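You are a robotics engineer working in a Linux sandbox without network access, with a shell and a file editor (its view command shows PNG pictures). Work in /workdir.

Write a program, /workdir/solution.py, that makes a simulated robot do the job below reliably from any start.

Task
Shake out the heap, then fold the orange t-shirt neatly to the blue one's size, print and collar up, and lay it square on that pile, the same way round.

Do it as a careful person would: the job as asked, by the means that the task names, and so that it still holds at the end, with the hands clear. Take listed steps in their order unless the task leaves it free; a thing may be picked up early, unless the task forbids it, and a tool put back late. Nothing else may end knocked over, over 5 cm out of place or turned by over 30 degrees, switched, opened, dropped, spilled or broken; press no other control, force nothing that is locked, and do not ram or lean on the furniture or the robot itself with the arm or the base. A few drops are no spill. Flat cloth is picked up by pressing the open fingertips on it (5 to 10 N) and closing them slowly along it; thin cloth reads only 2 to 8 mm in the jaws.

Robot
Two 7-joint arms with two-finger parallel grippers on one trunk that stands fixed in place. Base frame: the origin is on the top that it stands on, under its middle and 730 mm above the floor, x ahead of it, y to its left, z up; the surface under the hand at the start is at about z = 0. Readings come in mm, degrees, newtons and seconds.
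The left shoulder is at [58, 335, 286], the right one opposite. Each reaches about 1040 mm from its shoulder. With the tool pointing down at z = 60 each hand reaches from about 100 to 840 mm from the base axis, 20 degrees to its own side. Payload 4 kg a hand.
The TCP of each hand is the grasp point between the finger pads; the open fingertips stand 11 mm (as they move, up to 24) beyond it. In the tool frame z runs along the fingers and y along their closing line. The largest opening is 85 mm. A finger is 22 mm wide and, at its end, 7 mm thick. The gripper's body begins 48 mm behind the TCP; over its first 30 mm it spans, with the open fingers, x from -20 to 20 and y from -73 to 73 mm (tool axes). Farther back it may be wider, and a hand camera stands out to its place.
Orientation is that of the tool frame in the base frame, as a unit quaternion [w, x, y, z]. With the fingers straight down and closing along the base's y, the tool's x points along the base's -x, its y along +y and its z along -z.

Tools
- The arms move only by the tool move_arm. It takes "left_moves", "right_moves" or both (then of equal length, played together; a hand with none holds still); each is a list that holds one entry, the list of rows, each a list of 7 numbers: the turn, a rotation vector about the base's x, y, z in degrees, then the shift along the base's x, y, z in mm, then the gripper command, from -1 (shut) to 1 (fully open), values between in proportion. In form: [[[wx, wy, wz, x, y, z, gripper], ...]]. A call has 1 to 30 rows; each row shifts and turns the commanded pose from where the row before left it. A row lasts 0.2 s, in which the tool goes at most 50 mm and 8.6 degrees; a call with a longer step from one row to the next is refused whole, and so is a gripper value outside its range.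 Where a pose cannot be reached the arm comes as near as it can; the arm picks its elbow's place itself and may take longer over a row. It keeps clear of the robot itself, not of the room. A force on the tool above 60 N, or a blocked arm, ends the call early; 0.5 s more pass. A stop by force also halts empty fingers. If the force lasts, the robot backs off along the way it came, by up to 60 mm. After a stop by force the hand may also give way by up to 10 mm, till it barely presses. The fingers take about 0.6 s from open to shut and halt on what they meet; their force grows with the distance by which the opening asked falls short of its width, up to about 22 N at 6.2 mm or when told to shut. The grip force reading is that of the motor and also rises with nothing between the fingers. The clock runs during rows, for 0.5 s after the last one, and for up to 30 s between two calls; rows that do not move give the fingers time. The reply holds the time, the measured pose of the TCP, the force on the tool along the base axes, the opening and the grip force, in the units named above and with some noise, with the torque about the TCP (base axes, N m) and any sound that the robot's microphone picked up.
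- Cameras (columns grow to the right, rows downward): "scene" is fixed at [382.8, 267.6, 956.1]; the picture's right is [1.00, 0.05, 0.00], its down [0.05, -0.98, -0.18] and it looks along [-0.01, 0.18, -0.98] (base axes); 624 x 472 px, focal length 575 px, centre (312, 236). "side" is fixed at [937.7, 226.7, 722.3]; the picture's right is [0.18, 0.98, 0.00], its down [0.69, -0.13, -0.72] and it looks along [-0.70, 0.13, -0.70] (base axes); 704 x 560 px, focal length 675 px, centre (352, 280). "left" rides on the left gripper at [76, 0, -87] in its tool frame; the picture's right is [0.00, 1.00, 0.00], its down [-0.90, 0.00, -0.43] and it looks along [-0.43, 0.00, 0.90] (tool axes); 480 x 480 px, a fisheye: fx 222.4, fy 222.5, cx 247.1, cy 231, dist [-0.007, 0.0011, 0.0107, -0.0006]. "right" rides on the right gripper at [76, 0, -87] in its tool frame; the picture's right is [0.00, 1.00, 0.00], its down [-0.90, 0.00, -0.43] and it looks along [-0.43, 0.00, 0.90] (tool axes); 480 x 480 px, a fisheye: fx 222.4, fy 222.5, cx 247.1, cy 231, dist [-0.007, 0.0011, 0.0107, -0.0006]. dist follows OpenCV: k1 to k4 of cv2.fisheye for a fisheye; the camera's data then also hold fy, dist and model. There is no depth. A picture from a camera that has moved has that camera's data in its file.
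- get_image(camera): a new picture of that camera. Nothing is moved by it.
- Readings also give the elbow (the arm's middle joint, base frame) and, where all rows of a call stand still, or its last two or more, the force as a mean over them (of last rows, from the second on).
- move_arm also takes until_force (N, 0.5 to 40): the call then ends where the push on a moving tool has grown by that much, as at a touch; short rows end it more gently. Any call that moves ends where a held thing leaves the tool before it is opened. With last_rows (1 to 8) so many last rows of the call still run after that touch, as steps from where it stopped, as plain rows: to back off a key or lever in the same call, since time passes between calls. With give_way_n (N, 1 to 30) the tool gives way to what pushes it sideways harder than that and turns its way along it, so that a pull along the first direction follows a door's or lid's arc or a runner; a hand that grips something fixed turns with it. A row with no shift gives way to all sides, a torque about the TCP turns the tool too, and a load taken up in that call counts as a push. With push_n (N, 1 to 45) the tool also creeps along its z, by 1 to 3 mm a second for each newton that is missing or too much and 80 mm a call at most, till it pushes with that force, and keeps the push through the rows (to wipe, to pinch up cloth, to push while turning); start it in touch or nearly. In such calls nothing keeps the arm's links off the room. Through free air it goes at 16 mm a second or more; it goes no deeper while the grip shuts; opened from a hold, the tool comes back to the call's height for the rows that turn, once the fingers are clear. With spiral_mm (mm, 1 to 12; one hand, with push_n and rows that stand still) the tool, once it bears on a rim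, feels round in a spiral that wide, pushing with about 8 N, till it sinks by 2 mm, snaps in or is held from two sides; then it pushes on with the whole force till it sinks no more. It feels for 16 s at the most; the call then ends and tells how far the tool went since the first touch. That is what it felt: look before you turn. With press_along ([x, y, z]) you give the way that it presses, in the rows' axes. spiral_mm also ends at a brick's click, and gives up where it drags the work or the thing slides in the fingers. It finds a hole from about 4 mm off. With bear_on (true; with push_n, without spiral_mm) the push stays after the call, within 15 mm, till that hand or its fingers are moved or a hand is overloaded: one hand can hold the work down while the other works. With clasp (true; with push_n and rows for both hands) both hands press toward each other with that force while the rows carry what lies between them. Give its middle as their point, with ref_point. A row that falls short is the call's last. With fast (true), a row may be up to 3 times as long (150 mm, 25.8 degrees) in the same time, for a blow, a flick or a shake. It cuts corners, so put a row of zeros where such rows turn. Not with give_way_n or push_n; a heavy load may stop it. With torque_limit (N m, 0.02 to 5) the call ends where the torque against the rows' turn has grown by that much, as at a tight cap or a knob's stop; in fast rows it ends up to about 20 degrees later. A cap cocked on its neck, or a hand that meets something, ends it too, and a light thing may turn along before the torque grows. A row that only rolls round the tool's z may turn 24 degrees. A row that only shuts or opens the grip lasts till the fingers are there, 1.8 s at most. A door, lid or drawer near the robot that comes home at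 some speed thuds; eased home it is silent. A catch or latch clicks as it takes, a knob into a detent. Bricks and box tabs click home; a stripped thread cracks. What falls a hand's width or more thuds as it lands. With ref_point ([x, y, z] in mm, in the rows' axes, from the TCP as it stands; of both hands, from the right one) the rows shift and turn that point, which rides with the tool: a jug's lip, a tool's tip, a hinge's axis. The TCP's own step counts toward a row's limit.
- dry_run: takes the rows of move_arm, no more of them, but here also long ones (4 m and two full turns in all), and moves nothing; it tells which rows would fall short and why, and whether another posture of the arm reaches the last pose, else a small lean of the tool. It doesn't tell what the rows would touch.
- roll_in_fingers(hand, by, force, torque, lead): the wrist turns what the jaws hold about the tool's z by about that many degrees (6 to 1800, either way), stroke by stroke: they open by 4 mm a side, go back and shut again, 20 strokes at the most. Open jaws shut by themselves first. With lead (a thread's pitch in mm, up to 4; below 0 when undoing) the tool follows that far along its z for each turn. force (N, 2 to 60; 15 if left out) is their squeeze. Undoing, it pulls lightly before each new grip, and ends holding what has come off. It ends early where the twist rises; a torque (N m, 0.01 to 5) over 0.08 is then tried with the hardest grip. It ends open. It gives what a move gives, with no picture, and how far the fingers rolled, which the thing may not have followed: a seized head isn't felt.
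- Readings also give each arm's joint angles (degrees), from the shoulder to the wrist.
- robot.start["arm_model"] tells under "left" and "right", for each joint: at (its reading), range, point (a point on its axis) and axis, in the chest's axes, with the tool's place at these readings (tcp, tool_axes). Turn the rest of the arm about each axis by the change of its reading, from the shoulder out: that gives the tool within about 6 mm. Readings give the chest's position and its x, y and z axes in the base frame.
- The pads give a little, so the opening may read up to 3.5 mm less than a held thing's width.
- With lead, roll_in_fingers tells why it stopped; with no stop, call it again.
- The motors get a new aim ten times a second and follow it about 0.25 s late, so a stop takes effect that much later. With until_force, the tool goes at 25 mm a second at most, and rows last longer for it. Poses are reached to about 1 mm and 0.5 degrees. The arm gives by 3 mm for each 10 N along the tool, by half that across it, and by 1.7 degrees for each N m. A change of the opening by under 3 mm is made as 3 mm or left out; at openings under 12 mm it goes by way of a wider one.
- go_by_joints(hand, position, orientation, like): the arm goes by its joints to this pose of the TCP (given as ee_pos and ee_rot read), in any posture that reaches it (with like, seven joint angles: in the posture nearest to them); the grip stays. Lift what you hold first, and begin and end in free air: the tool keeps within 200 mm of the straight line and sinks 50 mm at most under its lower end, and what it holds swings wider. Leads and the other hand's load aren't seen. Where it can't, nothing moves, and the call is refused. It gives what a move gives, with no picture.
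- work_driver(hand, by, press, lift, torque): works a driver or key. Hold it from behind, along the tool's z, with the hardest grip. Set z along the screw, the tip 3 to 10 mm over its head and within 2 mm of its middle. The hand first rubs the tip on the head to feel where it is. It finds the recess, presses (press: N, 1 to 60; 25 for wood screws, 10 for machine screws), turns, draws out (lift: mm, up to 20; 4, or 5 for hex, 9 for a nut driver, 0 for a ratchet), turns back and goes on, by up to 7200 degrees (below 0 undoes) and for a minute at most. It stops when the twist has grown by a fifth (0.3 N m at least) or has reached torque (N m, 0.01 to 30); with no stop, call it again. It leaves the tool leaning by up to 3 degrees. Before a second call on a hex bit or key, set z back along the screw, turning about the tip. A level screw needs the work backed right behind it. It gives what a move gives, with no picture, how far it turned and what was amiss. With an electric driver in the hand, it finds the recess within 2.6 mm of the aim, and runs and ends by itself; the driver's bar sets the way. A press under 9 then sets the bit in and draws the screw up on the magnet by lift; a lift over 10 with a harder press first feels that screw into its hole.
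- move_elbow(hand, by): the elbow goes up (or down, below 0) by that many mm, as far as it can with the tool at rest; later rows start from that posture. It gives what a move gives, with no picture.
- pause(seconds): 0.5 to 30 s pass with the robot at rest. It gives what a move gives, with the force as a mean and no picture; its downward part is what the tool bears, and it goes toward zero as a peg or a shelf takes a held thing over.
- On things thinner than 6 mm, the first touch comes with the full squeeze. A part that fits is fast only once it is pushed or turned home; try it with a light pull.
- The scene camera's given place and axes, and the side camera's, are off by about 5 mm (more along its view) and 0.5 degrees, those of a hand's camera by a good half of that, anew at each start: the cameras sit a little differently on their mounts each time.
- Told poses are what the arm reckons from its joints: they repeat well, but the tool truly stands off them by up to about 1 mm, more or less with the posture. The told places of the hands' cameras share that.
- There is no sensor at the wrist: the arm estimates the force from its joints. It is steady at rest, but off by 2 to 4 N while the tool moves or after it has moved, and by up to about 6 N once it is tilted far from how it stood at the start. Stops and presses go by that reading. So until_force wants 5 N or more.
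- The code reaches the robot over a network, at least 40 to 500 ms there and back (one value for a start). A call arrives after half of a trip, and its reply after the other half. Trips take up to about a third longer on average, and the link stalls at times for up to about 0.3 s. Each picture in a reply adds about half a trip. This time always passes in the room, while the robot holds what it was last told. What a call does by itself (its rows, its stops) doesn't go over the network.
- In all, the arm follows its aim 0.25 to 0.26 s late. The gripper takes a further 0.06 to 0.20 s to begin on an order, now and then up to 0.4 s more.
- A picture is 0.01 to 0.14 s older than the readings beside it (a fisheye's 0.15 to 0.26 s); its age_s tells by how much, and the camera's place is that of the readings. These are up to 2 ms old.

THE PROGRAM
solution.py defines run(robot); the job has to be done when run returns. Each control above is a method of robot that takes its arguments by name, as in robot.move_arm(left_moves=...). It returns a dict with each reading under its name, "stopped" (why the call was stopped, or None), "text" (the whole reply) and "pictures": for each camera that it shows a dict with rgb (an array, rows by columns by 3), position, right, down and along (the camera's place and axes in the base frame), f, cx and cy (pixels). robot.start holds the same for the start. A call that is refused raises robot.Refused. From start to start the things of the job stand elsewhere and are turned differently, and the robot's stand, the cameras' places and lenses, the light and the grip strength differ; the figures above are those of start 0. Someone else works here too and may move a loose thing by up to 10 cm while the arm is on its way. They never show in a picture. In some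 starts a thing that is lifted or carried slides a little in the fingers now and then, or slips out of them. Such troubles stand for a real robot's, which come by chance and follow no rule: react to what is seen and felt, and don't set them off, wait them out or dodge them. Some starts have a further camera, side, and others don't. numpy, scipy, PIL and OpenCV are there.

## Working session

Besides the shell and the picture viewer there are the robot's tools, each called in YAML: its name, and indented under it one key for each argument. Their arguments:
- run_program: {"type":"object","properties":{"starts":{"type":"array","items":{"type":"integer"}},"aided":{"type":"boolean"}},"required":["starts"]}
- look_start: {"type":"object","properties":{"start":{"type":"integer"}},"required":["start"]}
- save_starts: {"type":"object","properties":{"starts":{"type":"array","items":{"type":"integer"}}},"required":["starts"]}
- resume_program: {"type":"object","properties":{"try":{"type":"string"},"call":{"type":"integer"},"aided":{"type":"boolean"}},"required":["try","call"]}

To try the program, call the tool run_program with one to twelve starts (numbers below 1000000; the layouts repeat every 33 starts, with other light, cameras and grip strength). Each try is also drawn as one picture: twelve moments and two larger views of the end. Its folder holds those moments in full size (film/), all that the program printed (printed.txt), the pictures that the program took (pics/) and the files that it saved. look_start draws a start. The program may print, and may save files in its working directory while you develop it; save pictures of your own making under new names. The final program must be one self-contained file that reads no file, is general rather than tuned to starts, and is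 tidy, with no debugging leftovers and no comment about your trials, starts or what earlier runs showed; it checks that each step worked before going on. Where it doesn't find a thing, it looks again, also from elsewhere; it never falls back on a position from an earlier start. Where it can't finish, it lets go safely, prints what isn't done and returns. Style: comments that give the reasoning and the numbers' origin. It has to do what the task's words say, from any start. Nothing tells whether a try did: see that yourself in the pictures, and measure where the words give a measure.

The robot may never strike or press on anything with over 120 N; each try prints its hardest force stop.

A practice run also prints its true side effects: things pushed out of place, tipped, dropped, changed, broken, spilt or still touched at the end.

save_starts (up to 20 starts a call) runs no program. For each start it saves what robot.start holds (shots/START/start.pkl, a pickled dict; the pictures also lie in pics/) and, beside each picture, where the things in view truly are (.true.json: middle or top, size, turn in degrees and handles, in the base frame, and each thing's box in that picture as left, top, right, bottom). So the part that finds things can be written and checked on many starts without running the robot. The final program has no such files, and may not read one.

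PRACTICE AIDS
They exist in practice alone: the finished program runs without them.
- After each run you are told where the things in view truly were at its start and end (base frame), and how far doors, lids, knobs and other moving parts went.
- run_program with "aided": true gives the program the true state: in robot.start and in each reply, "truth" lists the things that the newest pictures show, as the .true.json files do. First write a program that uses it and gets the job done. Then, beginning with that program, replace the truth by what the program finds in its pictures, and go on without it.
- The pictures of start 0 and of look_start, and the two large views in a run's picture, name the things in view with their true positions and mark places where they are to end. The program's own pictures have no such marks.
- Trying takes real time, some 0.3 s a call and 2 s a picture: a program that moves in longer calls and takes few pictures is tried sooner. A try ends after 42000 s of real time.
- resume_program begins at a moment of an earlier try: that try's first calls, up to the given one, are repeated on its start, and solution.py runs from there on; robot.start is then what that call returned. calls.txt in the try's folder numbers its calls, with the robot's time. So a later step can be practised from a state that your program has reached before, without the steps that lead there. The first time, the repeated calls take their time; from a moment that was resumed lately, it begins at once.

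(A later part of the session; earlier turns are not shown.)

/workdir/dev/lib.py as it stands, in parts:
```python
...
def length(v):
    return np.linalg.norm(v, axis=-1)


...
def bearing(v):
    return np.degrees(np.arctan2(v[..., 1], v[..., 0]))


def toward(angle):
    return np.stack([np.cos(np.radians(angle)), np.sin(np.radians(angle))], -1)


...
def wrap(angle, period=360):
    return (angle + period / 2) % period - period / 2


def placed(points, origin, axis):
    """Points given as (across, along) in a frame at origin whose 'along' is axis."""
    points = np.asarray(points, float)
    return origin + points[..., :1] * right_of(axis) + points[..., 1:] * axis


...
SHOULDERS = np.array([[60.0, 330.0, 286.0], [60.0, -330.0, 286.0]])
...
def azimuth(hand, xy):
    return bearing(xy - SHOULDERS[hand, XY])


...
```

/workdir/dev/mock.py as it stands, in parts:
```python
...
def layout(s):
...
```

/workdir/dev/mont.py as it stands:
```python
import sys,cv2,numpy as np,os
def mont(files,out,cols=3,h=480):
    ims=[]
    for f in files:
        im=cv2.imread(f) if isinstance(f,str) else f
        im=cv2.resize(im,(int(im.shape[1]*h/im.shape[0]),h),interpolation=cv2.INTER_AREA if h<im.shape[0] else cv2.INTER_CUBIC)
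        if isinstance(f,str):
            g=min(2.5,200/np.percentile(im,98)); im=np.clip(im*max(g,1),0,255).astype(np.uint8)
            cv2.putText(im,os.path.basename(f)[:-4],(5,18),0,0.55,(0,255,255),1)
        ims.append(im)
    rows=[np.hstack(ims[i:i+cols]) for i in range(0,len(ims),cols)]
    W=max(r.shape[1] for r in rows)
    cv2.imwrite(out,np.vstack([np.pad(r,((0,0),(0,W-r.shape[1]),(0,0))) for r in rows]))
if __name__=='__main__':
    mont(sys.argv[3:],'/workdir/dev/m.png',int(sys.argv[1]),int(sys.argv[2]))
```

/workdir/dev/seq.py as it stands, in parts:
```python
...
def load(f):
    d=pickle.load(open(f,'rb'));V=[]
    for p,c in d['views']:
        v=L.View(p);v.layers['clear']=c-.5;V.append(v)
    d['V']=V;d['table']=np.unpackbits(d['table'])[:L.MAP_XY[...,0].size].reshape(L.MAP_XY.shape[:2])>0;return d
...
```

```bash
cd /workdir; cat src/d_scene.py src/e_tracks.py
```

```text
# ---------------------------------------------------------------- knowing the table

# From this height a hand camera takes in the whole flat shirt, at 2 mm a pixel.
EYE_HEIGHT = 490.0
# The middle of what both arms reach, then places round it to look at for what is missing.
MIDDLE = np.array([380.0, 0.0])
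ELSEWHERE = np.array([MIDDLE, (400, 400), (450, -350), (650, 0), (200, 0)])
CLOTH_EDGE = 4.0  # the height of the shirt's outline where it lies on the table
# The ironing board's top is 131 mm above the table's; what stands on it begins 115 mm in and is 281 high.
BOARD_TOP, IRON_INSET, IRON_TOP = 131.0, 115.0, 281.0


class Scene:
    """What the hand cameras have shown so far of the table and the pile."""

    def __init__(self, robot, arms):
        self.robot, self.arms = robot, arms
        self.votes, self.pale_votes = np.zeros((2, *MAP_XY.shape[:2]), int)
        self.table = self.blue = np.zeros(MAP_XY.shape[:2], bool)
        self.room = self.air = self.pile = None

    def photograph(self, hands):
        bodies = [np.c_[self.arms.body(hand), BALL_RADII + 10] for hand in (0, 1)]
        views = []
        for hand in hands:
            picture = self.robot.get_image(camera=HANDS[hand])["pictures"][HANDS[hand]]
            views.append(View(picture, np.vstack([bodies[1 - hand], bodies[hand][:2], FIXED_BALLS])))
        bare = False
        for view in views:
            wood, seen = view.shows("wood", 0)
            self.votes += 2 * wood.astype(int) - (seen & ~view.shows("orange", 0)[0])
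            bare = bare | wood
            pale, seen = view.shows("pale", BOARD_TOP)
            self.pale_votes += 3 * pale.astype(int) - seen
        # The table top is convex, so the hull of its wood also spans what lies on it.
        wood = main_patch(opened(self.votes > 0, 24), length(MAP_XY - MIDDLE) < 400)
        if wood.any():
            self.table = filled(hull(outline(wood)))
        blue = agreed(views, "blue", PILE_TOP - 6, self.table)  # its round edge is widest under the top
        self.blue = opened(self.table & (blue | self.blue & ~bare), 40)
        self.pile = find_folded(views, "blue", PILE_TOP - 6, blue)
        self.map_obstacles()
        return views

    def map_obstacles(self):
        """The ironing board stands right at that edge of the table beyond which it is pale."""
        board = np.full(MAP_XY.shape[:2], 999.0)
        if self.table.any():
            corners = cv2.approxPolyDP(hull(outline(self.table)).astype(np.float32), 8, True)[:, 0]
            for a, b in zip(corners, np.roll(corners, -1, 0)):
                out = right_of(unit(b - a))
                beyond = filled(np.array([a + 30 * out, b + 30 * out, b + 130 * out, a + 130 * out]))
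                if length(b - a) > 300 and self.pale_votes[beyond].sum() > 0:
                    board = np.minimum(board, (a - MAP_XY) @ out)
        # The margins are the maps' error; under the blue shirt the green one sticks out by up to 10 mm.
        self.arms.obstacles = [(board - 6, BOARD_TOP + 10), (board + IRON_INSET - 20, IRON_TOP + 10),
                               (-depth_inside(self.blue) - 14, PILE_TOP)]
        columns = np.min([length(MAP_XY - ball[XY]) - ball[3] for ball in FIXED_BALLS if ball[Z] < 50], 0)
        self.air = np.minimum(board, columns + 20)
        # Cloth may lap over the table's edge or the pile a little, but never over the robot's columns.
        self.room = np.minimum(depth_inside(self.table & ~self.blue), 3 * (columns - 10))

    def look(self, target, hands=(0, 1)):
        """Photograph a place from as nearly above it as the arms allow."""
        offsets = np.vstack([[0, 0], *(radius * toward(np.arange(0, 360, 30)) for radius in (150, 280))])
        lean = -unit(offsets) * np.degrees(np.arctan(length(offsets) / EYE_HEIGHT))[:, None]
        stands, slants = [q[None] for q in self.arms.aim], [np.zeros(1)] * 2
        for hand in hands:
            q = pose(target + offsets, EYE_HEIGHT, azimuth(hand, target + offsets), lean, JAWS)
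            q[:, XYZ] += orientation(q).apply([-76, 0, 87 + TIP])  # from the camera to the fingertips
            stands[hand], slants[hand] = q, (length(offsets) / 280) ** 2
        plan, _ = self.arms.easiest(both(0, stands[0][:, None, None], stands[1][None, :, None]), np.add.outer(*slants))
        self.arms.follow(plan, TRAVEL, fast=True)
        for hand in hands:
            self.arms.raise_elbow(hand)
        return self.photograph(hands)

    def survey(self):
        """Map the table round the robot; returns roughly where the orange shirt lies."""
        views = self.photograph((0, 1))
        views += self.look(MIDDLE)
        masks = [agreed([view], "orange", CLOTH_EDGE, self.table) for view in views]
        mask = max(masks, key=area)
        return MAP_XY[mask].mean(0) if mask.any() else MIDDLE

    def find_orange(self, near, z):
        """Views that show the whole orange shirt, and its patch."""
        for target in [near, *ELSEWHERE]:
            for _ in range(2):
                views = self.look(target)
                mask = agreed(views, "orange", z, self.table)
                if area(mask) < 80 ** 2:
                    break
                if seen_whole(views, z, mask):
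                    return views, mask
                target = MAP_XY[mask].mean(0)
        raise Stuck("the orange t-shirt is nowhere to be seen on the table")

    def find_cloth(self, near):
        return Cloth(*self.find_orange(near, CLOTH_EDGE), CLOTH_EDGE)

    def find_pile(self):
        for target in [MIDDLE, *ELSEWHERE]:
            self.look(0.8 * MAP_XY[self.blue].mean(0) + 0.2 * target if self.blue.any() else target)
            if self.pile:
                return self.pile
        raise Stuck("the folded blue t-shirt is nowhere to be seen")

    def crowding(self, points, margin=20):
        """A cost for points [..., point, xy] that come close to the table's edge or to a thing on it."""
        return excess(margin - lookup(self.room, points), 0, 8).max(-1)

    def snagging(self, left, right):
        """A cost for cloth that hangs between points [..., step, xy] and comes near the board or a column."""
        points = left[..., None, :] + (right - left)[..., None, :] * np.linspace(0, 1, 9)[:, None]
        return excess(25 - lookup(self.air, points), 0, 12).max((-1, -2))

    def sites(self, shape, count, margin=20):
        """The roomiest places for a shape near the arms' middle, as origins and axes."""
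        grid = MIDDLE + np.array(list(itertools.product(range(-210, 241, 15), range(-300, 301, 15))))
        found = []
        for axis in toward(np.arange(0, 360, 15)):
            origins = grid - placed(np.mean(shape, 0), 0, axis)
            cost = self.crowding(placed(shape, origins[:, None], axis), margin) + (length(grid - MIDDLE) / 200) ** 2
            for _ in range(count):
                best = cost.argmin()
                found.append([*origins[best], *axis, cost[best]])
                cost[length(grid - grid[best]) < 40] = np.inf
        found = np.array(found)
        found = found[found[:, 4] <= max(found[:, 4].min() + 30, np.sort(found[:, 4])[len(found) // 4])]
        return found[:, :2], found[:, 2:4]

    def best_site(self, shape, margin, plans_at):
        """The best plan that lays out a shape, and its axis.

        plans_at(origins, axes) gives plans [choice, site] and their extra costs. Room is
        scarce, so the best of a coarse set of sites are shifted and turned a little, twice.
        """
        origins, axes = self.sites(shape, 8, margin)
        nudges = np.array([(0, 0, 0), *np.eye(3), *-np.eye(3), *itertools.product((-0.7, 0.7), repeat=3)])
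        for step in (22, 10, None):
            plans, extra = plans_at(origins, axes)
            extra = extra + self.crowding(placed(shape, origins[:, None], axes[:, None]), margin)
            if step is None:
                plan, (_, site) = self.arms.easiest(plans, extra)
                return plan, axes[site]
            cost = self.arms.rated(plans, from_here=True)[1]
            best = (cost + extra + 100 * excess(cost, MOST_STRAIN - 2, 1)).min(0).argsort()[:5]
            origins = (origins[best, None] + step * nudges[:, XY]).reshape(-1, 2)
            axes = toward((bearing(axes[best, None]) + step / 4 * nudges[:, 2]).ravel())


# ---------------------------------------------------------------- the hands' tracks

# A pinch sets one finger this far inside the cloth's edge and the other just outside it.
BITE = 34.0
LAYER = 1.3  # one layer of the cloth under a fingertip
GIVE = 0.3  # the arm yields this many mm for each N along the tool
PRESS = 7.0
TOE = 1.5
SLIDE = 1.0


def pinch_poses(edge, inward, layers=2, bite=None, splay=UPRIGHT):
    """Above an edge, on it, and shut on it.

    The hand moves inward as the jaws close, so the inner finger stands still and
    the outer one gathers the edge: the rest of the cloth stays where it lies.
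    """
    bite = bite or BITE
    width = 5 * round(bite / 5) + 10
    # The fingers swing on links of 57 mm, so open ones end higher than shut ones.
    shortening = 57 - np.sqrt(57 ** 2 - (width / 2 - 5.5) ** 2)
    z = layers * LAYER - PRESS * GIVE + corner_drop(splay)
    # Lean so that the outer finger, which has no cloth under it, comes near the table too.
    step = max(layers * LAYER - TOE, 0)
    lean = splay + inward * np.degrees(step / width)
    heading = bearing(inward) + 90
    middle = edge + inward * (bite - width / 2)
    return [pose(middle, 120, heading, lean, width), pose(middle, z - step / 2 - shortening, heading, lean, width),
            pose(middle + inward * SLIDE * (width / 2 - 2), z - step / 2 + 0.3, heading, lean)]


# A tip can be pinched from somewhat aside too, where the arm has no room for more.
SKEWS = np.array([0, -30, 30, -60, 60])
SKEW_COSTS = (SKEWS / 30) ** 2


def tip_tracks(tips, outward):
    return np.array([track(*pinch_poses(tips - outward * abs(skew) / 5, -toward(bearing(outward) + skew), 3)) for skew in SKEWS])


def lay_poses(grip, heading, end, way, hang, wipe):
    """From a grip up till the cloth hangs free, then down a slope that trails it out behind the hand.

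    The slope is flatter than 45 degrees, so the cloth is dragged a little, which
    turns its lowest edge backward and pulls it straight.
    """
    return [altered(grip, z=min(0.75 * hang, 330)),
            pose(end - way * hang, min(hang + 110, 540), heading),
            pose(end - way * (hang + DRAG), hang + 20, heading),
            pose(end - way * 70, 75, heading),
            *release_poses(end, way, 20, heading, wipe=wipe)]


DRAG = 60
LIFTED, HANGING, TOUCHDOWN, LAID = CARRY, CARRY + 1, CARRY + 2, CARRY + 4
WIPE = 40


def release_poses(end, way, z, heading, lean=UPRIGHT, width=35, wipe=WIPE):
    """Down, open while going on, and away.

    Going on, the rear finger wipes the pinched edge over, so that it falls flat.
    """
    return [pose(end, z, heading, lean), pose(end + way * 10, z - 3, heading, lean, width),
            pose(end + way * wipe, z - 6, heading, lean, width), pose(end + way * 1.3 * wipe, z + 90, heading, lean, JAWS)]


def pair_plans(grips, ends, ways, lines, span, hang, wipe=WIPE):
    """Plans that take cloth with both hands and lay it along ways, the left hand at +line, the right at -line."""
    before = wrap(bearing(grips[0, SHUT, XY] - grips[1, SHUT, XY]) - 90)
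    turn = wrap(bearing(lines) - 90) - before  # the way round in which the arms don't cross
    return np.stack([track(*grip, *lay_poses(grip[SHUT], grip[SHUT, HEADING] + turn, ends + side * lines * span / 2,
                                             ways, hang, wipe)) for grip, side in zip(grips, (1, -1))], -3)


ROUNDING = 10.0  # cloth that a fold's round bend takes up beyond a sharp crease


def fold_track(edge, inward, travel, layers, z, splay=UPRIGHT):
    """Take an edge and lay it down 'travel' farther in, on an arc too flat to drag the rest along."""
    grip = pinch_poses(edge, inward, layers, splay=splay)
    heading = grip[SHUT][..., HEADING]
    reach = max(travel / 2 - BITE, 5)
    arc = [pose(edge + inward * (travel / 2 - reach * np.cos(a)), z * a / np.pi + (0.55 * reach + 20) * np.sin(a),
                heading, splay) for a in np.radians([45, 90, 135])]
    return track(*grip, *arc, *release_poses(edge + inward * (travel / 2 + reach), inward, z, heading, splay))


def flap_track(origin, axis, side, crease, out, along):
    """Fold the point of a side's edge that lies at (out, along) over a crease that far out."""
    return fold_track(placed((side * out, along), origin, axis), -side * right_of(axis),
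                      2 * (out - crease) - ROUNDING, 2, 22 if along < ARMPIT[1] else 28)


def hem_fold_plans(hem, axis, half_width, travel):
    """Both hands take the hem where the sides lie on it, leaning apart, or one hand takes its middle."""
    across = right_of(axis)
    pair = [fold_track(hem + side * across * (half_width - 20), axis, travel, 4, 36, -side * across * 14)
            for side in (1, -1)]
    return np.concatenate([either_way(*pair), alone(fold_track(hem, axis, travel, 2, 36))])


HEM_FOLD_COSTS = np.array([0, 0, 9, 9])
PACKET_BITE = 45
PACKET_LAYERS = 8
PACKET_OVER = 30
PACKET_Z = 16
LEAD = 25


def stack_poses(pile, heading, size, lean):
    """Hang the packet over the pile's collar edge and trail it out toward the other edge."""
    way, hang = -pile.axis, size - PACKET_BITE + 10
    end = pile.centre + way * (size / 2 - PACKET_OVER)
    start = end - way * (hang + LEAD)
    return [pose(start, PILE_TOP + hang + 45, heading, -way * lean[0]),
            pose(start, PILE_TOP + hang + 5, heading, -way * lean[0]),
            pose(end - way * 0.42 * hang, PILE_TOP + 0.62 * hang, heading, -way * np.mean(lean)),
            *release_poses(end, way, PILE_TOP + PACKET_Z, heading, -way * lean[1], width=60)]
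```

```bash
cd /workdir; cat src/f_job.py
```

```text
# ---------------------------------------------------------------- the job

# How far the shirt hangs under the fingertips when held by one tip, by both sleeves, by the hem.
HANG_BY_TIP, HANG_BY_SLEEVES, HANG_BY_HEM = 480.0, 305.0, SHIRT_LENGTH - BITE
SLEEVE_SPAN = 2 * (CUFF_TOP[0] - 5)
CORNER_INSET = 15.0  # half a finger's width and the cameras' error
ONE_HANDED = 5.0
STACK_LEAN = 40


class Job:
    def __init__(self, robot):
        self.arms = Arms(robot)
        self.scene = Scene(robot, self.arms)
        self.shirt_at = MIDDLE
        self.pile = None
        self.missed = np.empty((0, 2))

    # ------------------------------------------------------------ gripping and letting go

    def pinch(self, plan):
        """Play a plan up to its shut jaws, and check that they hold cloth."""
        arms, hands = self.arms, np.flatnonzero(pinching_hands(plan))
        near, touch, shut = plan[:, TOUCH].copy(), plan[:, TOUCH].copy(), plan[:, SHUT].copy()
        near[hands, Z] += PILE_TOP + 6  # from here on slowly, in case the pile was pushed under the hand
        self.missed = np.vstack([self.missed, touch[hands, XY]])
        arms.must_follow(track(plan[:, HOVER], near), (TRAVEL, 30), fast=True)
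        idle = [arms.read(hand, "ft_force")[Z] for hand in (0, 1)]
        for _ in range(2):  # the force is only estimated, so a first stop may be a false one
            if arms.follow(track(touch), 5, until_force=14) or (arms.aim - touch)[hands, Z].max() < 12:
                break
        for _ in range(5):
            # Each hand ends where its force says, whatever the cloth under it turned out to be.
            goal = arms.aim.copy()
            for hand in hands:
                force = arms.read(hand, "ft_force")[Z] - idle[hand]
                above = goal[hand, Z] - touch[hand, Z]
                goal[hand, Z] += -min(above, 8) if force < 3 and above > 2 else (force - PRESS) * GIVE
            if np.abs(goal - arms.aim).max() < 1.3:
                break
            arms.must_follow(track(goal), 4)
        if (goal - touch)[hands, Z].max() > 16:
            raise Setback("the fingers came down on something else than the shirt")
        shut[:, Z] += (goal[:, Z] - touch[:, Z]).clip(-4, None)
        arms.must_follow(track(shut), 3.5 * SLIDE)
        self.check_grip()
        self.missed = self.missed[:0]

    def check_grip(self):
        if not all(self.arms.holds(hand) for hand in (0, 1) if self.arms.aim[hand, WIDTH] == 0):
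            raise Setback("the fingers hold no cloth")

    def carry(self, plan, stride=48, fast=False):
        self.arms.must_follow(plan, stride, fast)
        self.check_grip()

    def release(self, plan):
        """Play the three steps that follow the last hold in every track."""
        self.arms.must_follow(plan[:, -3:], (3, 10, 40))

    def shake(self, way):
        top = self.arms.aim
        low = top.copy()
        low[top[:, WIDTH] == 0, XYZ] += [*(30 * way), -100]
        self.carry(track(low, top, top, low, top, top), 110, fast=True)

    def stretch(self, span):
        """Draw the hands apart till the cloth is taut or they are that far apart."""
        arms = self.arms
        line = arms.aim[0, XY] - arms.aim[1, XY]
        apart = np.array([unit(line), -unit(line)])
        if span > length(line) + 6:
            if not arms.follow(track(altered(arms.aim, shift=apart * (span - length(line)) / 2)), 5, until_force=6):
                arms.follow(track(altered(arms.aim, shift=-apart * 6)))
            self.check_grip()

    def let_go(self):
        """Put down whatever is held on the free table, open the jaws and raise the hands."""
        arms = self.arms
        holding = [hand for hand in (0, 1) if arms.holds(hand) and arms.aim[hand, Z] > 150]
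        with contextlib.suppress(NoRoom):
            if len(holding) == 1:
                arms.follow(self.trail_plan(holding[0])[0][:, 1:-3])
            elif holding:
                (spot, *_), _ = self.scene.sites(150 * toward(np.arange(0, 360, 45)), 1)
                over = altered(arms.aim, shift=spot - arms.aim[:, XY].mean(0))
                arms.follow(track(over, pose(over[:, XY], BOARD_TOP + 20, over[:, HEADING])))
        if holding:
            self.shirt_at = arms.aim[holding, XY].mean(0)
        with contextlib.suppress(NoRoom):
            free = altered(arms.aim, z=arms.aim[:, Z] + 12, width=JAWS)
            arms.follow(track(free, altered(free, z=np.maximum(free[:, Z], 160))), (3, 40))

    # ------------------------------------------------------------ shaking out

    def trail_plan(self, hand):
        """A plan that lays the cloth in one hand out in a line whose far end the other hand reaches."""
        def plans_at(ends, ways):
            heading = azimuth(hand, ends) + wrap(bearing(ways) + 90 - azimuth(hand, ends), 180)
            own = track(*lay_poses(self.arms.aim[hand], heading, ends, ways, HANG_BY_TIP, wipe=10))
            # The far end comes to lie up to 50 mm to either side.
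            tips = [placed((side, -HANG_BY_TIP - 10), ends, ways) for side in (-50, 50)]
            second = np.stack([both(hand, own[:, -4:-3], track(*pinch_poses(tip, ways))) for tip in tips])
            girth = 50 * right_of(ways)[:, None]
            cost = self.arms.rated(second)[1].clip(0, 40).mean(0) / 2 + 1 + ways[:, 1] * (1 if hand else -1)
            return (both(hand, own, PARKED[1 - hand])[None],
                    cost + self.scene.snagging(own[:, 1:3, XY] - girth, own[:, 1:3, XY] + girth))

        shape = covering([(0, 0), (70, -300), (50, -HANG_BY_TIP - 30), (-50, -HANG_BY_TIP - 30), (-70, -300)])
        return self.scene.best_site(shape, np.where(shape[:, 1] < -200, 20, 0), plans_at)

    def trail_out(self, tips, outward, cost=0.0):
        """Lift the cloth by one of its tips, shake it and trail it out.

        Returns the hand, which still holds, and the cloth's far tip with its outward direction.
        """
        cost = cost + self.scene.crowding((tips + 15 * outward)[:, None], 10)
        cost = cost + 6 * (length(tips[:, None] - self.missed) < 40).sum(-1)
        reach = np.array([length(tips - shoulder[XY]) / 1000 for shoulder in SHOULDERS])
        plan, (hand, _, _) = self.arms.easiest(alone(tip_tracks(tips, outward)), cost + SKEW_COSTS[:, None] + reach[:, None])
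        self.pinch(plan)
        plan, way = self.trail_plan(hand)
        self.carry(plan[:, :2], 60, fast=True)
        self.shake(way)
        self.carry(plan[:, 2:-3])
        held = self.arms.aim[hand, XY]
        self.shirt_at = held - way * HANG_BY_TIP / 2
        views = self.scene.look(held - way * 0.8 * HANG_BY_TIP, [1 - hand])
        mask = agreed(views, "orange", CLOTH_EDGE, self.scene.table)
        if area(mask) < 80 ** 2:
            raise Setback("the shirt is not where it was trailed out")
        tips, outward, _ = Cloth(views, mask, CLOTH_EDGE).tips()
        far = length(tips - held).argmax()
        return hand, tips[far], outward[far]

    def lay_out(self, plan, way, span):
        """Pinch, lift the cloth in both hands, stretch and shake it, and lay it down."""
        self.pinch(plan)
        line = unit(plan[0, HANGING, XY] - plan[1, HANGING, XY])
        apart = np.array([[line], [-line]]) / 2

        def as_held(steps):
            spans = [length(q[0, XY] - q[1, XY]) for q in (self.arms.aim, plan[:, HANGING])]
            return altered(steps, shift=apart * min(spans[0] - spans[1], 0))

        self.carry(np.concatenate([plan[:, [LIFTED]], as_held(plan[:, [HANGING]])], 1), 60, fast=True)
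        self.stretch(span)
        self.shake(way)
        rest = as_held(plan[:, TOUCHDOWN:])
        self.shirt_at = rest[:, [0, -4], XY].mean((0, 1))
        self.carry(rest[:, :-3], (40, 36, 22))
        self.release(rest)

    def spread(self, pinches, cost):
        """Stretch the shirt between two far corners and lay it down; returns them and the way it was laid."""
        grips = pinches[self.arms.easiest(pinches, cost)[1]]

        def plans_at(ends, ways):
            lines = right_of(ways) * np.where(ways[:, :1] > 0, -1, 1)
            plans = pair_plans(grips, ends, ways, lines, SLEEVE_SPAN, HANG_BY_SLEEVES, wipe=10)
            hems = ends - ways * (HANG_BY_SLEEVES + 10)
            second = both(0, *(track(*pinch_poses(hems + side * lines * HEM_CORNER[0], ways)) for side in (1, -1)))
            hanging = plans[:, :, HANGING:TOUCHDOWN + 1, XY]
            return plans[None], self.arms.rated(second)[1] + self.scene.snagging(hanging[:, 0], hanging[:, 1])

        top = SLEEVE_SPAN / 2
        shape = covering([(top, 0), (ARMPIT[0], -80), (HEM_CORNER[0], -HANG_BY_SLEEVES - 30),
                          (-HEM_CORNER[0], -HANG_BY_SLEEVES - 30), (-ARMPIT[0], -80), (-top, 0)])
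        plan, way = self.scene.best_site(shape, np.where(shape[:, 1] < -200, 15, 0), plans_at)
        self.lay_out(plan, way, SLEEVE_SPAN + 40)
        return plan[:, LAID, XY], way

    def spread_heap(self, cloth):
        """Find two far corners of the cloth by trailing it out, and spread it by them."""
        tips, outward, bluntness = cloth.tips()
        hand, tip, outward = self.trail_out(tips, outward, 10 * bluntness)
        # From a sleeve or a hem corner the far tip is 470 mm or more away.
        if length(tip - self.arms.aim[hand, XY]) < 440:
            self.let_go()
            hand, tip, outward = self.trail_out(tip[None], outward[None])
        return self.spread(both(hand, self.arms.aim[hand], tip_tracks(tip, outward)), SKEW_COSTS)

    def spread_again(self, cloth, held, way):
        """Held by a sleeve and a hem corner, the shirt trails its other sleeve farthest.

        That sleeve lies nearer to the hem corner, so the farther of the two is the first sleeve.
        """
        tips, outward, _ = cloth.tips()
        trailing = (tips @ way).argmin()
        first = length(tips - held[length(held - tips[trailing]).argmax()]).argmin()
        one, other = (tip_tracks(tips[k], outward[k]) for k in sorted((trailing, first), key=lambda k: -tips[k, 1]))
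        crossed = np.array([0, 1])[:, None, None]
        return self.spread(either_way(one[:, None], other), np.add.outer(SKEW_COSTS, SKEW_COSTS) + crossed)

    def folding_strain(self, origins, axes):
        """How awkward the three folds are for shirts that lie at these places."""
        def least(plans, extra=0):
            return (self.arms.rated(plans[..., [HOVER, TOUCH, SHUT, -2], :])[1].T + extra).min(-1)

        crease = self.pile.size[0] / 2
        total = least(hem_fold_plans(origins, axes, crease, SHIRT_LENGTH - 30), HEM_FOLD_COSTS)
        for side in (1, -1):
            hem, cuff, sleeve = (flap_track(origins, axes, side, crease, *point)
                                 for point in ((HEM_CORNER[0] + 10, 10), CUFF_TOP, (CUFF_TOP[0] - 45, CUFF_TOP[1])))
            together = least(np.concatenate([either_way(hem, cuff), either_way(hem, sleeve)]), (0, 0, 3, 3))
            in_turn = least(alone(hem)) + least(np.concatenate([alone(cuff), alone(sleeve)]), (0, 0, 3, 3))
            total = total + np.minimum(together, in_turn + ONE_HANDED)
        return total

    def lay_by_hem(self, corners, inward, print_up):
        """Take the hem by its corners and lay the shirt flat, print down, where it can be folded."""
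        edges = corners + np.outer((-1, 1), unit(corners[0] - corners[1])) * CORNER_INSET
        span = 2 * (HEM_CORNER[0] - CORNER_INSET)

        def plans_at(origins, axes):
            plans = []
            for edge in (edges, edges[::-1]):
                # The same face stays up if each hand keeps to its side of the shirt's axis.
                side = np.sign((edge[0] - edge[1]) @ right_of(inward)) * (-1 if print_up else 1)
                plans.append(pair_plans(track(*pinch_poses(edge, inward)), origins + axes * BITE, -axes,
                                        side * right_of(axes), span, HANG_BY_HEM))
            hanging = [placed([(side * CUFF_LOW[0], SHIRT_LENGTH + DRAG)], origins[:, None], axes[:, None]) for side in (1, -1)]
            return np.array(plans), self.folding_strain(origins, axes) + self.scene.snagging(*hanging)

        shape = covering(SHIRT)
        plan, axis = self.scene.best_site(shape, np.interp(np.abs(shape[:, 0]), (ARMPIT[0], CUFF_TOP[0]), (20, -10)), plans_at)
        self.lay_out(plan, -axis, span)
        return None, axis

    def shake_out(self):
        """Work on the shirt till it lies flat with its print down."""
        held = collar_way = None
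        for _ in range(12):
            cloth = self.scene.find_cloth(self.shirt_at)
            self.shirt_at = cloth.centre
            self.pile = self.pile or self.scene.pile or self.scene.find_pile()
            if cloth.flat() and not cloth.print_up:
                return cloth
            # The steps that the cloth offers, the most useful first.
            steps = [(self.lay_by_hem, corners, inward, cloth.print_up) for corners, inward in cloth.hems()
                     if collar_way is None or inward @ collar_way > 0.5][:1]
            if held is not None and not steps:
                steps.append((self.spread_again, cloth, held, collar_way))
            for step, *arguments in steps + [(self.spread_heap, cloth)]:
                before = self.arms.reading
                try:
                    held, collar_way = step(*arguments)
                    break
                except NoRoom:
                    if self.arms.reading is not before or step == self.spread_heap:
                        raise
        raise Stuck("the shirt does not come to lie flat")

    # ------------------------------------------------------------ folding

    def make_fold(self, plans, cost):
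        plan, _ = self.arms.easiest(plans, cost)
        self.pinch(plan)
        self.carry(plan[:, CARRY:-3], 24)
        self.release(plan)

    def fold_side(self, mask, origin, axis, side, crease):
        """Fold in whatever lies beyond the crease; returns the shirt's patch, origin and axis after that."""
        for _ in range(4):
            out, along = (local(MAP_XY[mask], origin, axis) * (side, 1)).T

            def tracks(at, insets):
                edge = np.percentile(out[np.abs(along - at) < 10], 99.5)
                return np.array([flap_track(origin, axis, side, crease, max(edge - inset, min(edge, ARMPIT[0])), at)
                                 for inset in insets])

            # Where there is no room at the cuff, the sleeve is taken farther in.
            insets = np.array([0, 20, 40, 60, 80])
            sleeve, hem = ((out > crease + 28) & part for part in (along > 200, along < 100))
            if hem.any():
                hems = tracks(along[hem][(out - along)[hem].argmax()] + CORNER_INSET, insets * 0)
                plans, cost = alone(hems), 0
            if sleeve.any():
                sleeves = tracks(along[sleeve & (out > out[sleeve].max() - 25)].mean(), insets)
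                plans, cost = alone(sleeves), insets / 15
            if sleeve.any() and hem.any():
                plans = np.concatenate([either_way(hems, sleeves), plans])
                cost = np.add.outer((0, 0, ONE_HANDED, ONE_HANDED), cost)
            if not (sleeve | hem).any():
                return mask, origin, axis
            self.make_fold(plans, cost)
            _, mask = self.scene.find_orange(self.shirt_at, 2 * CLOTH_EDGE)
            unfolded = (np.abs(SHIRT_RIM[:, 0]) < crease - 15) | (ON_BODY & (SHIRT_RIM[:, 0] < 0) & (side > 0))
            origin, axis = matched(origin, axis, cKDTree(outline(mask)), unfolded)
        raise Setback("a side does not stay folded")

    def fold(self, cloth):
        """Fold the flat shirt to the pile's size; returns the packet, which lies print down."""
        mask, origin, axis = cloth.mask, cloth.origin, cloth.axis
        for side in (1, -1):
            mask, origin, axis = self.fold_side(mask, origin, axis, side, self.pile.size[0] / 2 + 4)
        strip = Box(mask, axis)
        travel = 2 * (strip.size[1] - self.pile.size[1] - 8) - 2 * ROUNDING
        self.make_fold(hem_fold_plans(strip.point(0, -0.5), strip.axis, strip.size[0] / 2, travel), HEM_FOLD_COSTS)
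        self.shirt_at = strip.point(0, 0.25)
        _, mask = self.scene.find_orange(self.shirt_at, 3 * CLOTH_EDGE)
        return Box(mask, axis)

    # ------------------------------------------------------------ stacking

    def stack(self, packet):
        pile = self.scene.find_pile()
        grip = pinch_poses(packet.point(0, -0.5), packet.axis, PACKET_LAYERS, PACKET_BITE)
        heading = grip[SHUT][HEADING]
        lift = [pose(packet.point(0, -0.15), 110, heading), pose(packet.point(0, 0.3), packet.size[1] + PILE_TOP + 15, heading)]
        turn = (bearing(-pile.axis) - bearing(packet.axis)) % 360
        leans = list(itertools.product((0, 25, 45), (STACK_LEAN, 20, 0)))
        tracks = np.array([[track(*grip, *lift, *stack_poses(pile, heading + angle, packet.size[1], lean))
                            for lean in leans] for angle in (turn, turn - 360)])
        plan, _ = self.arms.easiest(alone(tracks), [abs(STACK_LEAN - last) / 10 for _, last in leans])
        self.pinch(plan)
        self.carry(plan[:, CARRY:CARRY + 3], (24, 30, 40))
        self.carry(plan[:, CARRY + 3:-3], 20)
        self.release(plan)
        self.shirt_at = pile.centre
        views, mask = self.scene.find_orange(pile.centre, PILE_TOP + 12)
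        return find_folded(views, "orange", PILE_TOP + 12, mask), pile

    def finish(self):
        self.shirt_at = self.scene.survey()
        for _ in range(8):
            try:
                return self.stack(self.fold(self.shake_out()))
            except Setback as setback:
                print(f"Starting over: {setback}.")
                self.let_go()
        raise Stuck("too many steps went wrong")


def run(robot):
    job = Job(robot)
    try:
        job.finish()
    except Stuck as reason:
        job.let_go()
        print(f"Not done: {reason}.")
```

```bash
cd /workdir; cat dev/mock.py; cat dev/lay.py; ls runs | tail -30; ls shots/0 shots/0/pics; python3 -c "
import json
for t in json.load(open('shots/0/pics/000_scene.true.json')): print(t)
" 2>&1 | cut -c1-700
```

```text
"""Offline stand-in: no physics, only checks rows and renders a scripted cloth."""
import sys,os,pickle,json,time,numpy as np,cv2,importlib.util
from scipy.spatial.transform import Rotation as R
sys.path.insert(0,'/workdir/dev')
spec=importlib.util.spec_from_file_location('L','/workdir/solution.py');L=importlib.util.module_from_spec(spec);spec.loader.exec_module(L)
def layout(s):
    d=pickle.load(open(f'/workdir/shots/{s}/start.pkl','rb'));t={}
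    for c in d['pictures']:
        for x in json.load(open(f'/workdir/shots/{s}/pics/000_{c}.true.json'))['things']: t[x['name']]=x
    hd=-45 if s in(6,8,10,15,19,24) else 0 if s in(5,7,9,14,16,18,20,21,32) else 45
    votes=0
    for h in L.HANDS:
        v=L.View(d['pictures'][h]);w,sc=v.laid(0,v.layers['wood'],np.asarray(v.camera['rgb'])[...,0]);votes=votes|((w>0)&(sc>70))
    w=L.main_patch(L.opened(votes>0,30),L.length(L.MAP_XY-L.MIDDLE)<400);q=L.local(L.MAP_XY[w],0,L.toward(hd))
    return d,t,hd,q[:,0].min(),q[:,0].max(),q[:,1].max()
class Mock:
    class Refused(Exception):pass
    def __init__(s,n,up):
        d,t,hd,a,b,u=layout(n);s.d=d;s.up=up;s.t=0
        b=415+50*round((b-417)/50);a=b-800;s.board=L.placed([(b+5,u-1200),(b+350,u-1200),(b+350,u+50),(b+5,u+50)],0,L.toward(hd));s.table=L.placed([(a,u-1200),(b,u-1200),(b,u),(a,u)],0,L.toward(hd));s.dim=(hd,int(a),int(b),int(u))
        B=t['folded blue t-shirt'];s.B=(np.array(B['centre'][:2]),L.toward(B['yaw']+90))
        O=t['orange t-shirt'];c=np.array(O['centre'][:2]);s.cloth=L.hull(np.vstack([c+85*L.toward(np.arange(0,360,40)),np.array(O['own_corners'])[:,:2]]));s.print=None
        s.p=[np.array(d[h+'_ee_pos']) for h in L.HANDS];s.R=[R.from_quat(np.roll(d[h+'_ee_rot'],-1)) for h in L.HANDS];s.w=[85,85]
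        s.hd=[L.azimuth(k,s.p[k][:2])+(2*k-1)*d[h+'_joint angles'][6] for k,h in enumerate(L.HANDS)]
        s.state='heap';s.grab={};s.hist=[];s.trace=[];s.start={**d,**s.reading()}
    def tip(s,k): return s.p[k]+s.R[k].apply([0,0,24.3])
    def reading(s):
        r={'time':round(s.t,1),'stopped':None,'text':''}
        for k,h in enumerate(L.HANDS):
            s.hd[k]+=L.wrap(L.bearing(s.R[k].apply([1,0,0]))-s.hd[k])
            r.update({h+'_ee_pos':s.p[k].round(1).tolist(),h+'_ee_rot':np.roll(s.R[k].as_quat(),1).tolist(),h+'_opening':max(s.w[k],4),h+'_gripper_force':0,h+'_ft_force':[0,0,7*(s.tip(k)[2]<8)],
              h+'_joint angles':[0,0,0,0,0,0,(s.hd[k]-L.azimuth(k,s.p[k][:2]))*(2*k-1)],h+'_elbow':L.raised_elbow(k,s.p[k]-s.R[k].apply([0,0,309.5])).tolist()})
        return r
    def pause(s,seconds): s.t+=seconds;return s.reading()
    def go_by_joints(s,**k): raise s.Refused()
    def move_arm(s,left_moves,right_moves,fast=False,**o):
        assert len(left_moves[0])==len(right_moves[0])<=30
        for rows in zip(left_moves[0],right_moves[0]):
            for k,r in enumerate(rows):
                assert np.linalg.norm(r[:3])<=8.6*(3 if fast else 1) and np.linalg.norm(r[3:6])<=50*(3 if fast else 1) and -1<=r[6]<=1,r
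                s.p[k]=s.p[k]+r[3:6];s.R[k]=R.from_rotvec(r[:3],degrees=True)*s.R[k];s.w[k]=(r[6]+1)*42.5
                if s.w[k]==0 and k not in s.grab:s.grab[k]=s.tip(k)
            s.t+=.2;s.reading();s.hist.append([s.tip(0),s.tip(1)])
            if s.grab and all(s.w[k]>0 for k in s.grab):s.drop();s.grab={}
        s.t+=.8
        if s.state=='heap' and s.grab and len(s.hist)>9:
            k=list(s.grab)[0]
            if s.tip(k)[2]<25 and s.hist[-8][k][2]>100:
                s.cloth=L.placed([(-20,0),(20,0),(70,-330),(0,-480),(-70,-330)],s.tip(k)[:2],L.unit((s.tip(k)-s.hist[-8][k])[:2]));s.state='cone';s.trace.append(s.cloth)
        return s.reading()
    def drop(s):
        ks=list(s.grab);now=np.mean([s.hist[-2][k] for k in ks],0)[:2];way=L.unit(now-np.mean([s.hist[-7][k] for k in ks],0)[:2]);bar=np.array([(-60,-12),(60,-12),(60,12),(-60,12)])
        if s.state=='cone' and len(ks)==1: s.state='heap';return
        if s.state=='cone':
            s.o,s.a=now-way*310,way;sh=L.SHIRT.copy();sh[:,1]=sh[:,1].clip(0,325);s.cloth=L.placed(sh,s.o,s.a);s.state='spread'
        elif len(ks)==2 and max(h[0][2] for h in s.hist[-20:])>250:
            e0=(s.grab[0]-s.grab[1])[:2]@L.right_of(s.a);s.o,s.a=now+way*30,-way;e1=(s.tip(0)-s.tip(1))[:2]@L.right_of(s.a)
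            s.up^=bool(e0*e1<0);s.cloth=L.placed(L.SHIRT,s.o,s.a);s.state='flat'
        elif len(ks)==2 or L.length(now-s.B[0])>130 or s.hist[-3][ks[0]][2]>135 and 0:
            m=(now+np.mean([s.grab[k] for k in ks],0)[:2])/2+5*way;q=L.local(L.resampled(s.cloth,4),m,way);q[:,1]=q[:,1].clip(0,None);s.cloth=L.placed(q,m,way)
        else:
            s.cloth=L.placed([(-93,30),(93,30),(93,-195),(-93,-195)],now,way);s.o,s.a=now+way*235,-way;s.up=True
        s.print=L.placed(bar+(0,240),s.o,s.a) if s.up else None;s.trace.append(s.cloth)
    def get_image(s,camera):
        if camera not in L.HANDS: raise s.Refused()
        k=L.HANDS.index(camera);p=dict(s.d['pictures'][camera]);Q=s.R[k];s.t+=.3
        p.update(position=s.p[k]+Q.apply([76,0,-87]),right=Q.apply([0,1,0]),down=Q.apply([-.9026,0,-.4305]),along=Q.apply([-.4305,0,.9026]))
        im=np.full((480,480,3),(100,98,88),np.uint8);v=L.View.__new__(L.View);v.camera=p
        box=np.array([(-1,-1),(1,-1),(1,1),(-1,1)]);z=54 if L.length(s.cloth.mean(0)-s.B[0])<60 else 4
        for poly,h,c in((s.table,0,(170,128,80)),(L.placed(box*(90,110),*s.B),36,(55,75,95)),(L.placed(box*(60,12)-(0,80),*s.B),40,(200,190,170)),(s.cloth,z,(165,88,45)),(s.print,z,(200,170,130)),(s.board,131,(190,200,200))):
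            if poly is not None:
                q=L.resampled(poly,5);cv2.fillPoly(im,[np.rint(v.project(np.c_[q,np.full(len(q),h)])[0]*8).astype(np.int32)],c,cv2.LINE_8,3)
        p['rgb']=im;return {'pictures':{camera:p},'stopped':None,'text':''}
def one(n):
    from mont import mont
    d=f'/tmp/mock/000_start{n}';os.makedirs(d,exist_ok=True);os.chdir(d);os.system('rm -f *')
    m=Mock(n%33,n>=33);t=time.time();L.run(m)
    im=np.full((330,330,3),255,np.uint8);px=lambda q:np.rint(np.c_[165-q[:,1]/4.5,270-q[:,0]/4.5]).astype(np.int32)
    cv2.fillPoly(im,[px(m.table)],(190,220,235));cv2.fillPoly(im,[px(L.placed(np.array([(-1,-1),(1,-1),(1,1),(-1,1)])*(94,114),*m.B))],(200,100,0))
    cv2.fillPoly(im,[px(m.board)],(255,220,200))
    for b in((60,330),(60,-330),(0,0)):cv2.circle(im,tuple(map(int,px(np.array([b]))[0])),10,(0,0,0),-1)
    for q,c in zip(m.trace,[(0,160,0),(200,0,200)]+[(0,0,255)]*9):cv2.polylines(im,[px(q)],True,c)
    cv2.putText(im,str(n),(3,15),0,.5,(0,0,0));cv2.imwrite('plan.png',im)
    cs=[l.split()[1][:5]+':'+l.split()[3]+('*' if l.split()[1][:4]=='fold' and l.split()[2][1:2] in('2','3') else '') for l in open('log.txt') if l.startswith('plan') and ('NO' in l or l.split()[1][:4]!='look' and float(l.split('/')[-1])>4)][:12]
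    print(n,m.dim,'t%.0f cpu%.0f'%(m.t,time.time()-t),*cs,*[l for l in open('log.txt') if 'Error' in l],flush=True)
if __name__=='__main__':
    from multiprocessing import Pool
    ns=eval(sys.argv[1]);Pool(2,maxtasksperchild=1).map(one,ns,1)
    from mont import mont
    mont([cv2.imread(f'/tmp/mock/000_start{n}/plan.png') for n in ns][:36],'/workdir/dev/m.png',6,280)
import sys,json,pickle,numpy as np,cv2,lib as L
from mock import layout
from mont import mont
ims=[];out={}
for s in range(33):
    d,t,hd,a,b,u=layout(s);ax=L.toward(hd)
    B=t['folded blue t-shirt'];O=t['orange t-shirt']
    loc=lambda p:L.local(np.array(p[:2],float),0,ax)
    oth={k:(np.rint(loc(v.get('centre',v.get('top',[0,0])))-(b,u)).astype(int).tolist(),v.get('size'),int(L.wrap(v.get('yaw',0)-hd))) for k,v in t.items() if 't-shirt' not in k}
    print(s,hd,int(a),int(b),int(u),'pile',np.rint(loc(B['centre'])-(b,u)),int(L.wrap(B['yaw']+90-hd)),'heap',np.rint(loc(O['centre'])-(b,u)),oth if s<12 else '')
    im=np.full((330,330,3),255,np.uint8);px=lambda q:np.rint(np.c_[165-q[:,1]/4.5,250-q[:,0]/4.5]).astype(np.int32)
    cv2.fillPoly(im,[px(L.placed([(a,u-1200),(b,u-1200),(b,u),(a,u)],0,ax))],(190,220,235))
    cv2.fillPoly(im,[px(L.placed([(b+15,u-1200),(b+300,u-1200),(b+300,u),(b+15,u)],0,ax))],(255,220,200))
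    cv2.fillPoly(im,[px(L.placed(np.array([(-1,-1),(1,-1),(1,1),(-1,1)])*(94,114),np.array(B['centre'][:2]),L.toward(B['yaw']+90)))],(200,100,0))
    cv2.circle(im,tuple(map(int,px(np.array([O['centre'][:2]]))[0])),20,(0,120,255),1)
    for q in((60,330),(60,-330),(0,0)):
        c=tuple(map(int,px(np.array([q]))[0]));cv2.circle(im,c,10,(0,0,0),-1)
        if q[0]:cv2.circle(im,c,int(712/4.5),(0,160,0),1);cv2.circle(im,c,int(270/4.5),(0,0,200),1)
    if s==0: cv2.polylines(im,[px(L.placed(L.SHIRT,np.array([600,400]),L.toward(0)))],True,(0,0,0))
    cv2.putText(im,str(s),(3,25),0,.9,(0,0,0),2);ims.append(im)
mont(ims,'m.png',7,250)
005_start47
005_start49
005_start5
005_start51
005_start54
005_start9
006_start66
006_start68
006_start69
006_start77
006_start80
006_start83
006_start88
006_start89
006_start91
006_start92
006_start95
006_start97
007_start100
007_start102
007_start107
007_start108
007_start110
007_start113
007_start115
007_start116
007_start117
007_start118
007_start120
007_start122
shots/0:
pics
start.pkl

shots/0/pics:
000_left.json
000_left.png
000_left.true.json
000_right.json
000_right.png
000_right.true.json
000_scene.json
000_scene.png
000_scene.true.json
000_side.json
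000_side.png
000_side.true.json
time_s
things
```

```bash
cd /workdir/dev; export OMP_NUM_THREADS=1; python3 lay.py >/dev/null; cat > t7.py <<'E'
import numpy as np,lib as L,pickle
from mock import layout
out={}
for s in range(33):
    d,t,hd,a,b,u=layout(s);B=t['folded blue t-shirt'];c=np.array(B['centre'][:2]);ax=L.toward(B['yaw']+90)
    if s==0: print(B);print(t['orange t-shirt']);print([ (k,v.get('size')) for k,v in t.items()])
    out[s]=(t,hd,a,b,u)
    # axis points to the collar (robot); robot-left corner is at +across
    r=[]
    for hand,side in((0,1),(1,-1)):
        for al in(85,-105):
            r.append(int(L.length(L.placed((side*72,al),c,ax)-L.SHOULDERS[hand,:2])))
    print(s,hd,c.astype(int),'away',int(L.bearing(-ax)),'L end/hang',r[:2],'R',r[2:],'az',[int(L.wrap(L.azimuth(h,c)-L.bearing(-ax))) for h in(0,1)])
pickle.dump(out,open('layouts.pkl','wb'))
E
python3 t7.py; grep -h "END" ../runs/007_start113/log.txt | cut -c1-900
```

```text
{'name': 'folded blue t-shirt', 'centre': [277.0, 468.0, 31.0], 'size': [189.0, 229.0, 21.0], 'yaw': 133.0, 'tilt': 0, 'foot_top_z': [21.0, 42.0], 'box': [343, 234, 519, 359]}
{'name': 'orange t-shirt', 'centre': [509.0, 285.0, 32.0], 'corners': [[408.0, 248.0, 2.0], [589.0, 231.0, 8.0], [597.0, 334.0, 12.0], [415.0, 359.0, 9.0]], 'top_z': 112.0, 'own_corners': [[557.0, 323.0, 1.0], [512.0, 294.0, 2.0], [423.0, 350.0, 1.0], [593.0, 256.0, 1.0]], 'lies_open': 0.2, 'neck': [426.0, 245.0, 4.0], 'box': [261, 376, 398, 546]}
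[('orange t-shirt', None), ('folded blue t-shirt', [189.0, 229.0, 21.0]), ('folded green t-shirt', [189.0, 229.0, 21.0])]
0 45 [277 468] away 42 L end/hang [169, 358] R [716, 885] az [-10, 31]
1 45 [283 642] away 46 L end/hang [321, 501] R [887, 1056] az [8, 31]
2 45 [297 524] away 63 L end/hang [201, 387] R [791, 980] az [-24, 10]
3 45 [356 478] away 19 L end/hang [269, 448] R [751, 880] az [7, 50]
4 45 [258 571] away 52 L end/hang [235, 421] R [815, 992] az [-1, 25]
5 0 [508 177] away -14 L end/hang [388, 577] R [575, 673] az [-4, 62]
6 -45 [ 628 -257] away -52 L end/hang [744, 930] R [468, 578] az [6, 59]
7 0 [326 196] away -14 L end/hang [205, 395] R [504, 555] az [-12, 77]
8 -45 [ 637 -265] away -48 L end/hang [750, 938] R [473, 596] az [2, 54]
9 0 [624 192] away 4 L end/hang [478, 664] R [657, 816] az [-18, 37]
10 -45 [ 451 -195] away -42 L end/hang [559, 748] R [312, 421] az [-11, 61]
11 45 [408 550] away 53 L end/hang [308, 494] R [847, 1034] az [-21, 14]
12 45 [215 560] away 40 L end/hang [232, 399] R [792, 947] az [15, 39]
13 45 [229 604] away 57 L end/hang [248, 433] R [844, 1025] az [0, 21]
14 0 [498 231] away -9 L end/hang [365, 554] R [608, 711] az [-3, 61]
15 -45 [ 579 -203] away -40 L end/hang [655, 845] R [426, 553] az [-5, 53]
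16 0 [582 212] away -14 L end/hang [457, 645] R [648, 753] az [1, 60]
17 45 [316 461] away 52 L end/hang [182, 369] R [727, 911] az [-24, 20]
18 0 [434 218] away 3 L end/hang [287, 474] R [554, 683] az [-20, 51]
19 -45 [ 673 -215] away -48 L end/hang [748, 934] R [519, 629] az [6, 58]
20 0 [379 193] away -7 L end/hang [249, 439] R [514, 603] az [-16, 65]
21 0 [569 221] away 3 L end/hang [421, 609] R [638, 787] az [-16, 43]
22 45 [285 554] away 37 L end/hang [255, 434] R [800, 958] az [6, 37]
23 45 [325 499] away 59 L end/hang [207, 390] R [773, 962] az [-27, 12]
24 -45 [ 476 -270] away -11 L end/hang [619, 765] R [318, 506] az [-44, 19]
25 45 [287 497] away 44 L end/hang [195, 384] R [748, 920] az [-8, 29]
26 45 [279 525] away 28 L end/hang [244, 414] R [772, 908] az [13, 47]
27 45 [377 584] away 62 L end/hang [301, 486] R [874, 1063] az [-23, 8]
28 45 [164 519] away 15 L end/hang [234, 341] R [757, 839] az [45, 67]
29 45 [290 406] away 63 L end/hang [131, 292] R [678, 868] az [-45, 8]
30 45 [208 465] away 49 L end/hang [122, 306] R [699, 872] az [-7, 29]
31 45 [270 473] away 49 L end/hang [159, 349] R [722, 900] az [-15, 25]
32 0 [429 191] away 26 L end/hang [283, 432] R [529, 705] az [-46, 28]
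END t 279.9 {'name': 'orange t-shirt', 'centre': [454.0, -70.0, 8.0], 'corners': [[267.0, 7.0, 17.0], [269.0, -162.0, 6.0], [677.0, -167.0, 5.0], [670.0, 34.0, 5.0]], 'top_z': 38.0, 'own_corners': [[654.0, 1.0, 32.0], [675.0, -165.0, 23.0], [358.0, -124.0, 21.0], [368.0, -24.0, 20.0]], 'lies_open': 0.55, 'neck': [260.0, -84.0, 2.0]} {'name': 'folded blue t-shirt', 'centre': [498.0, 231.0, 31.0], 'size': [189.0, 229.0, 21.0], 'yaw': 81.0, 'tilt': 0, 'foot_top_z': [21.0, 42.0]}
```

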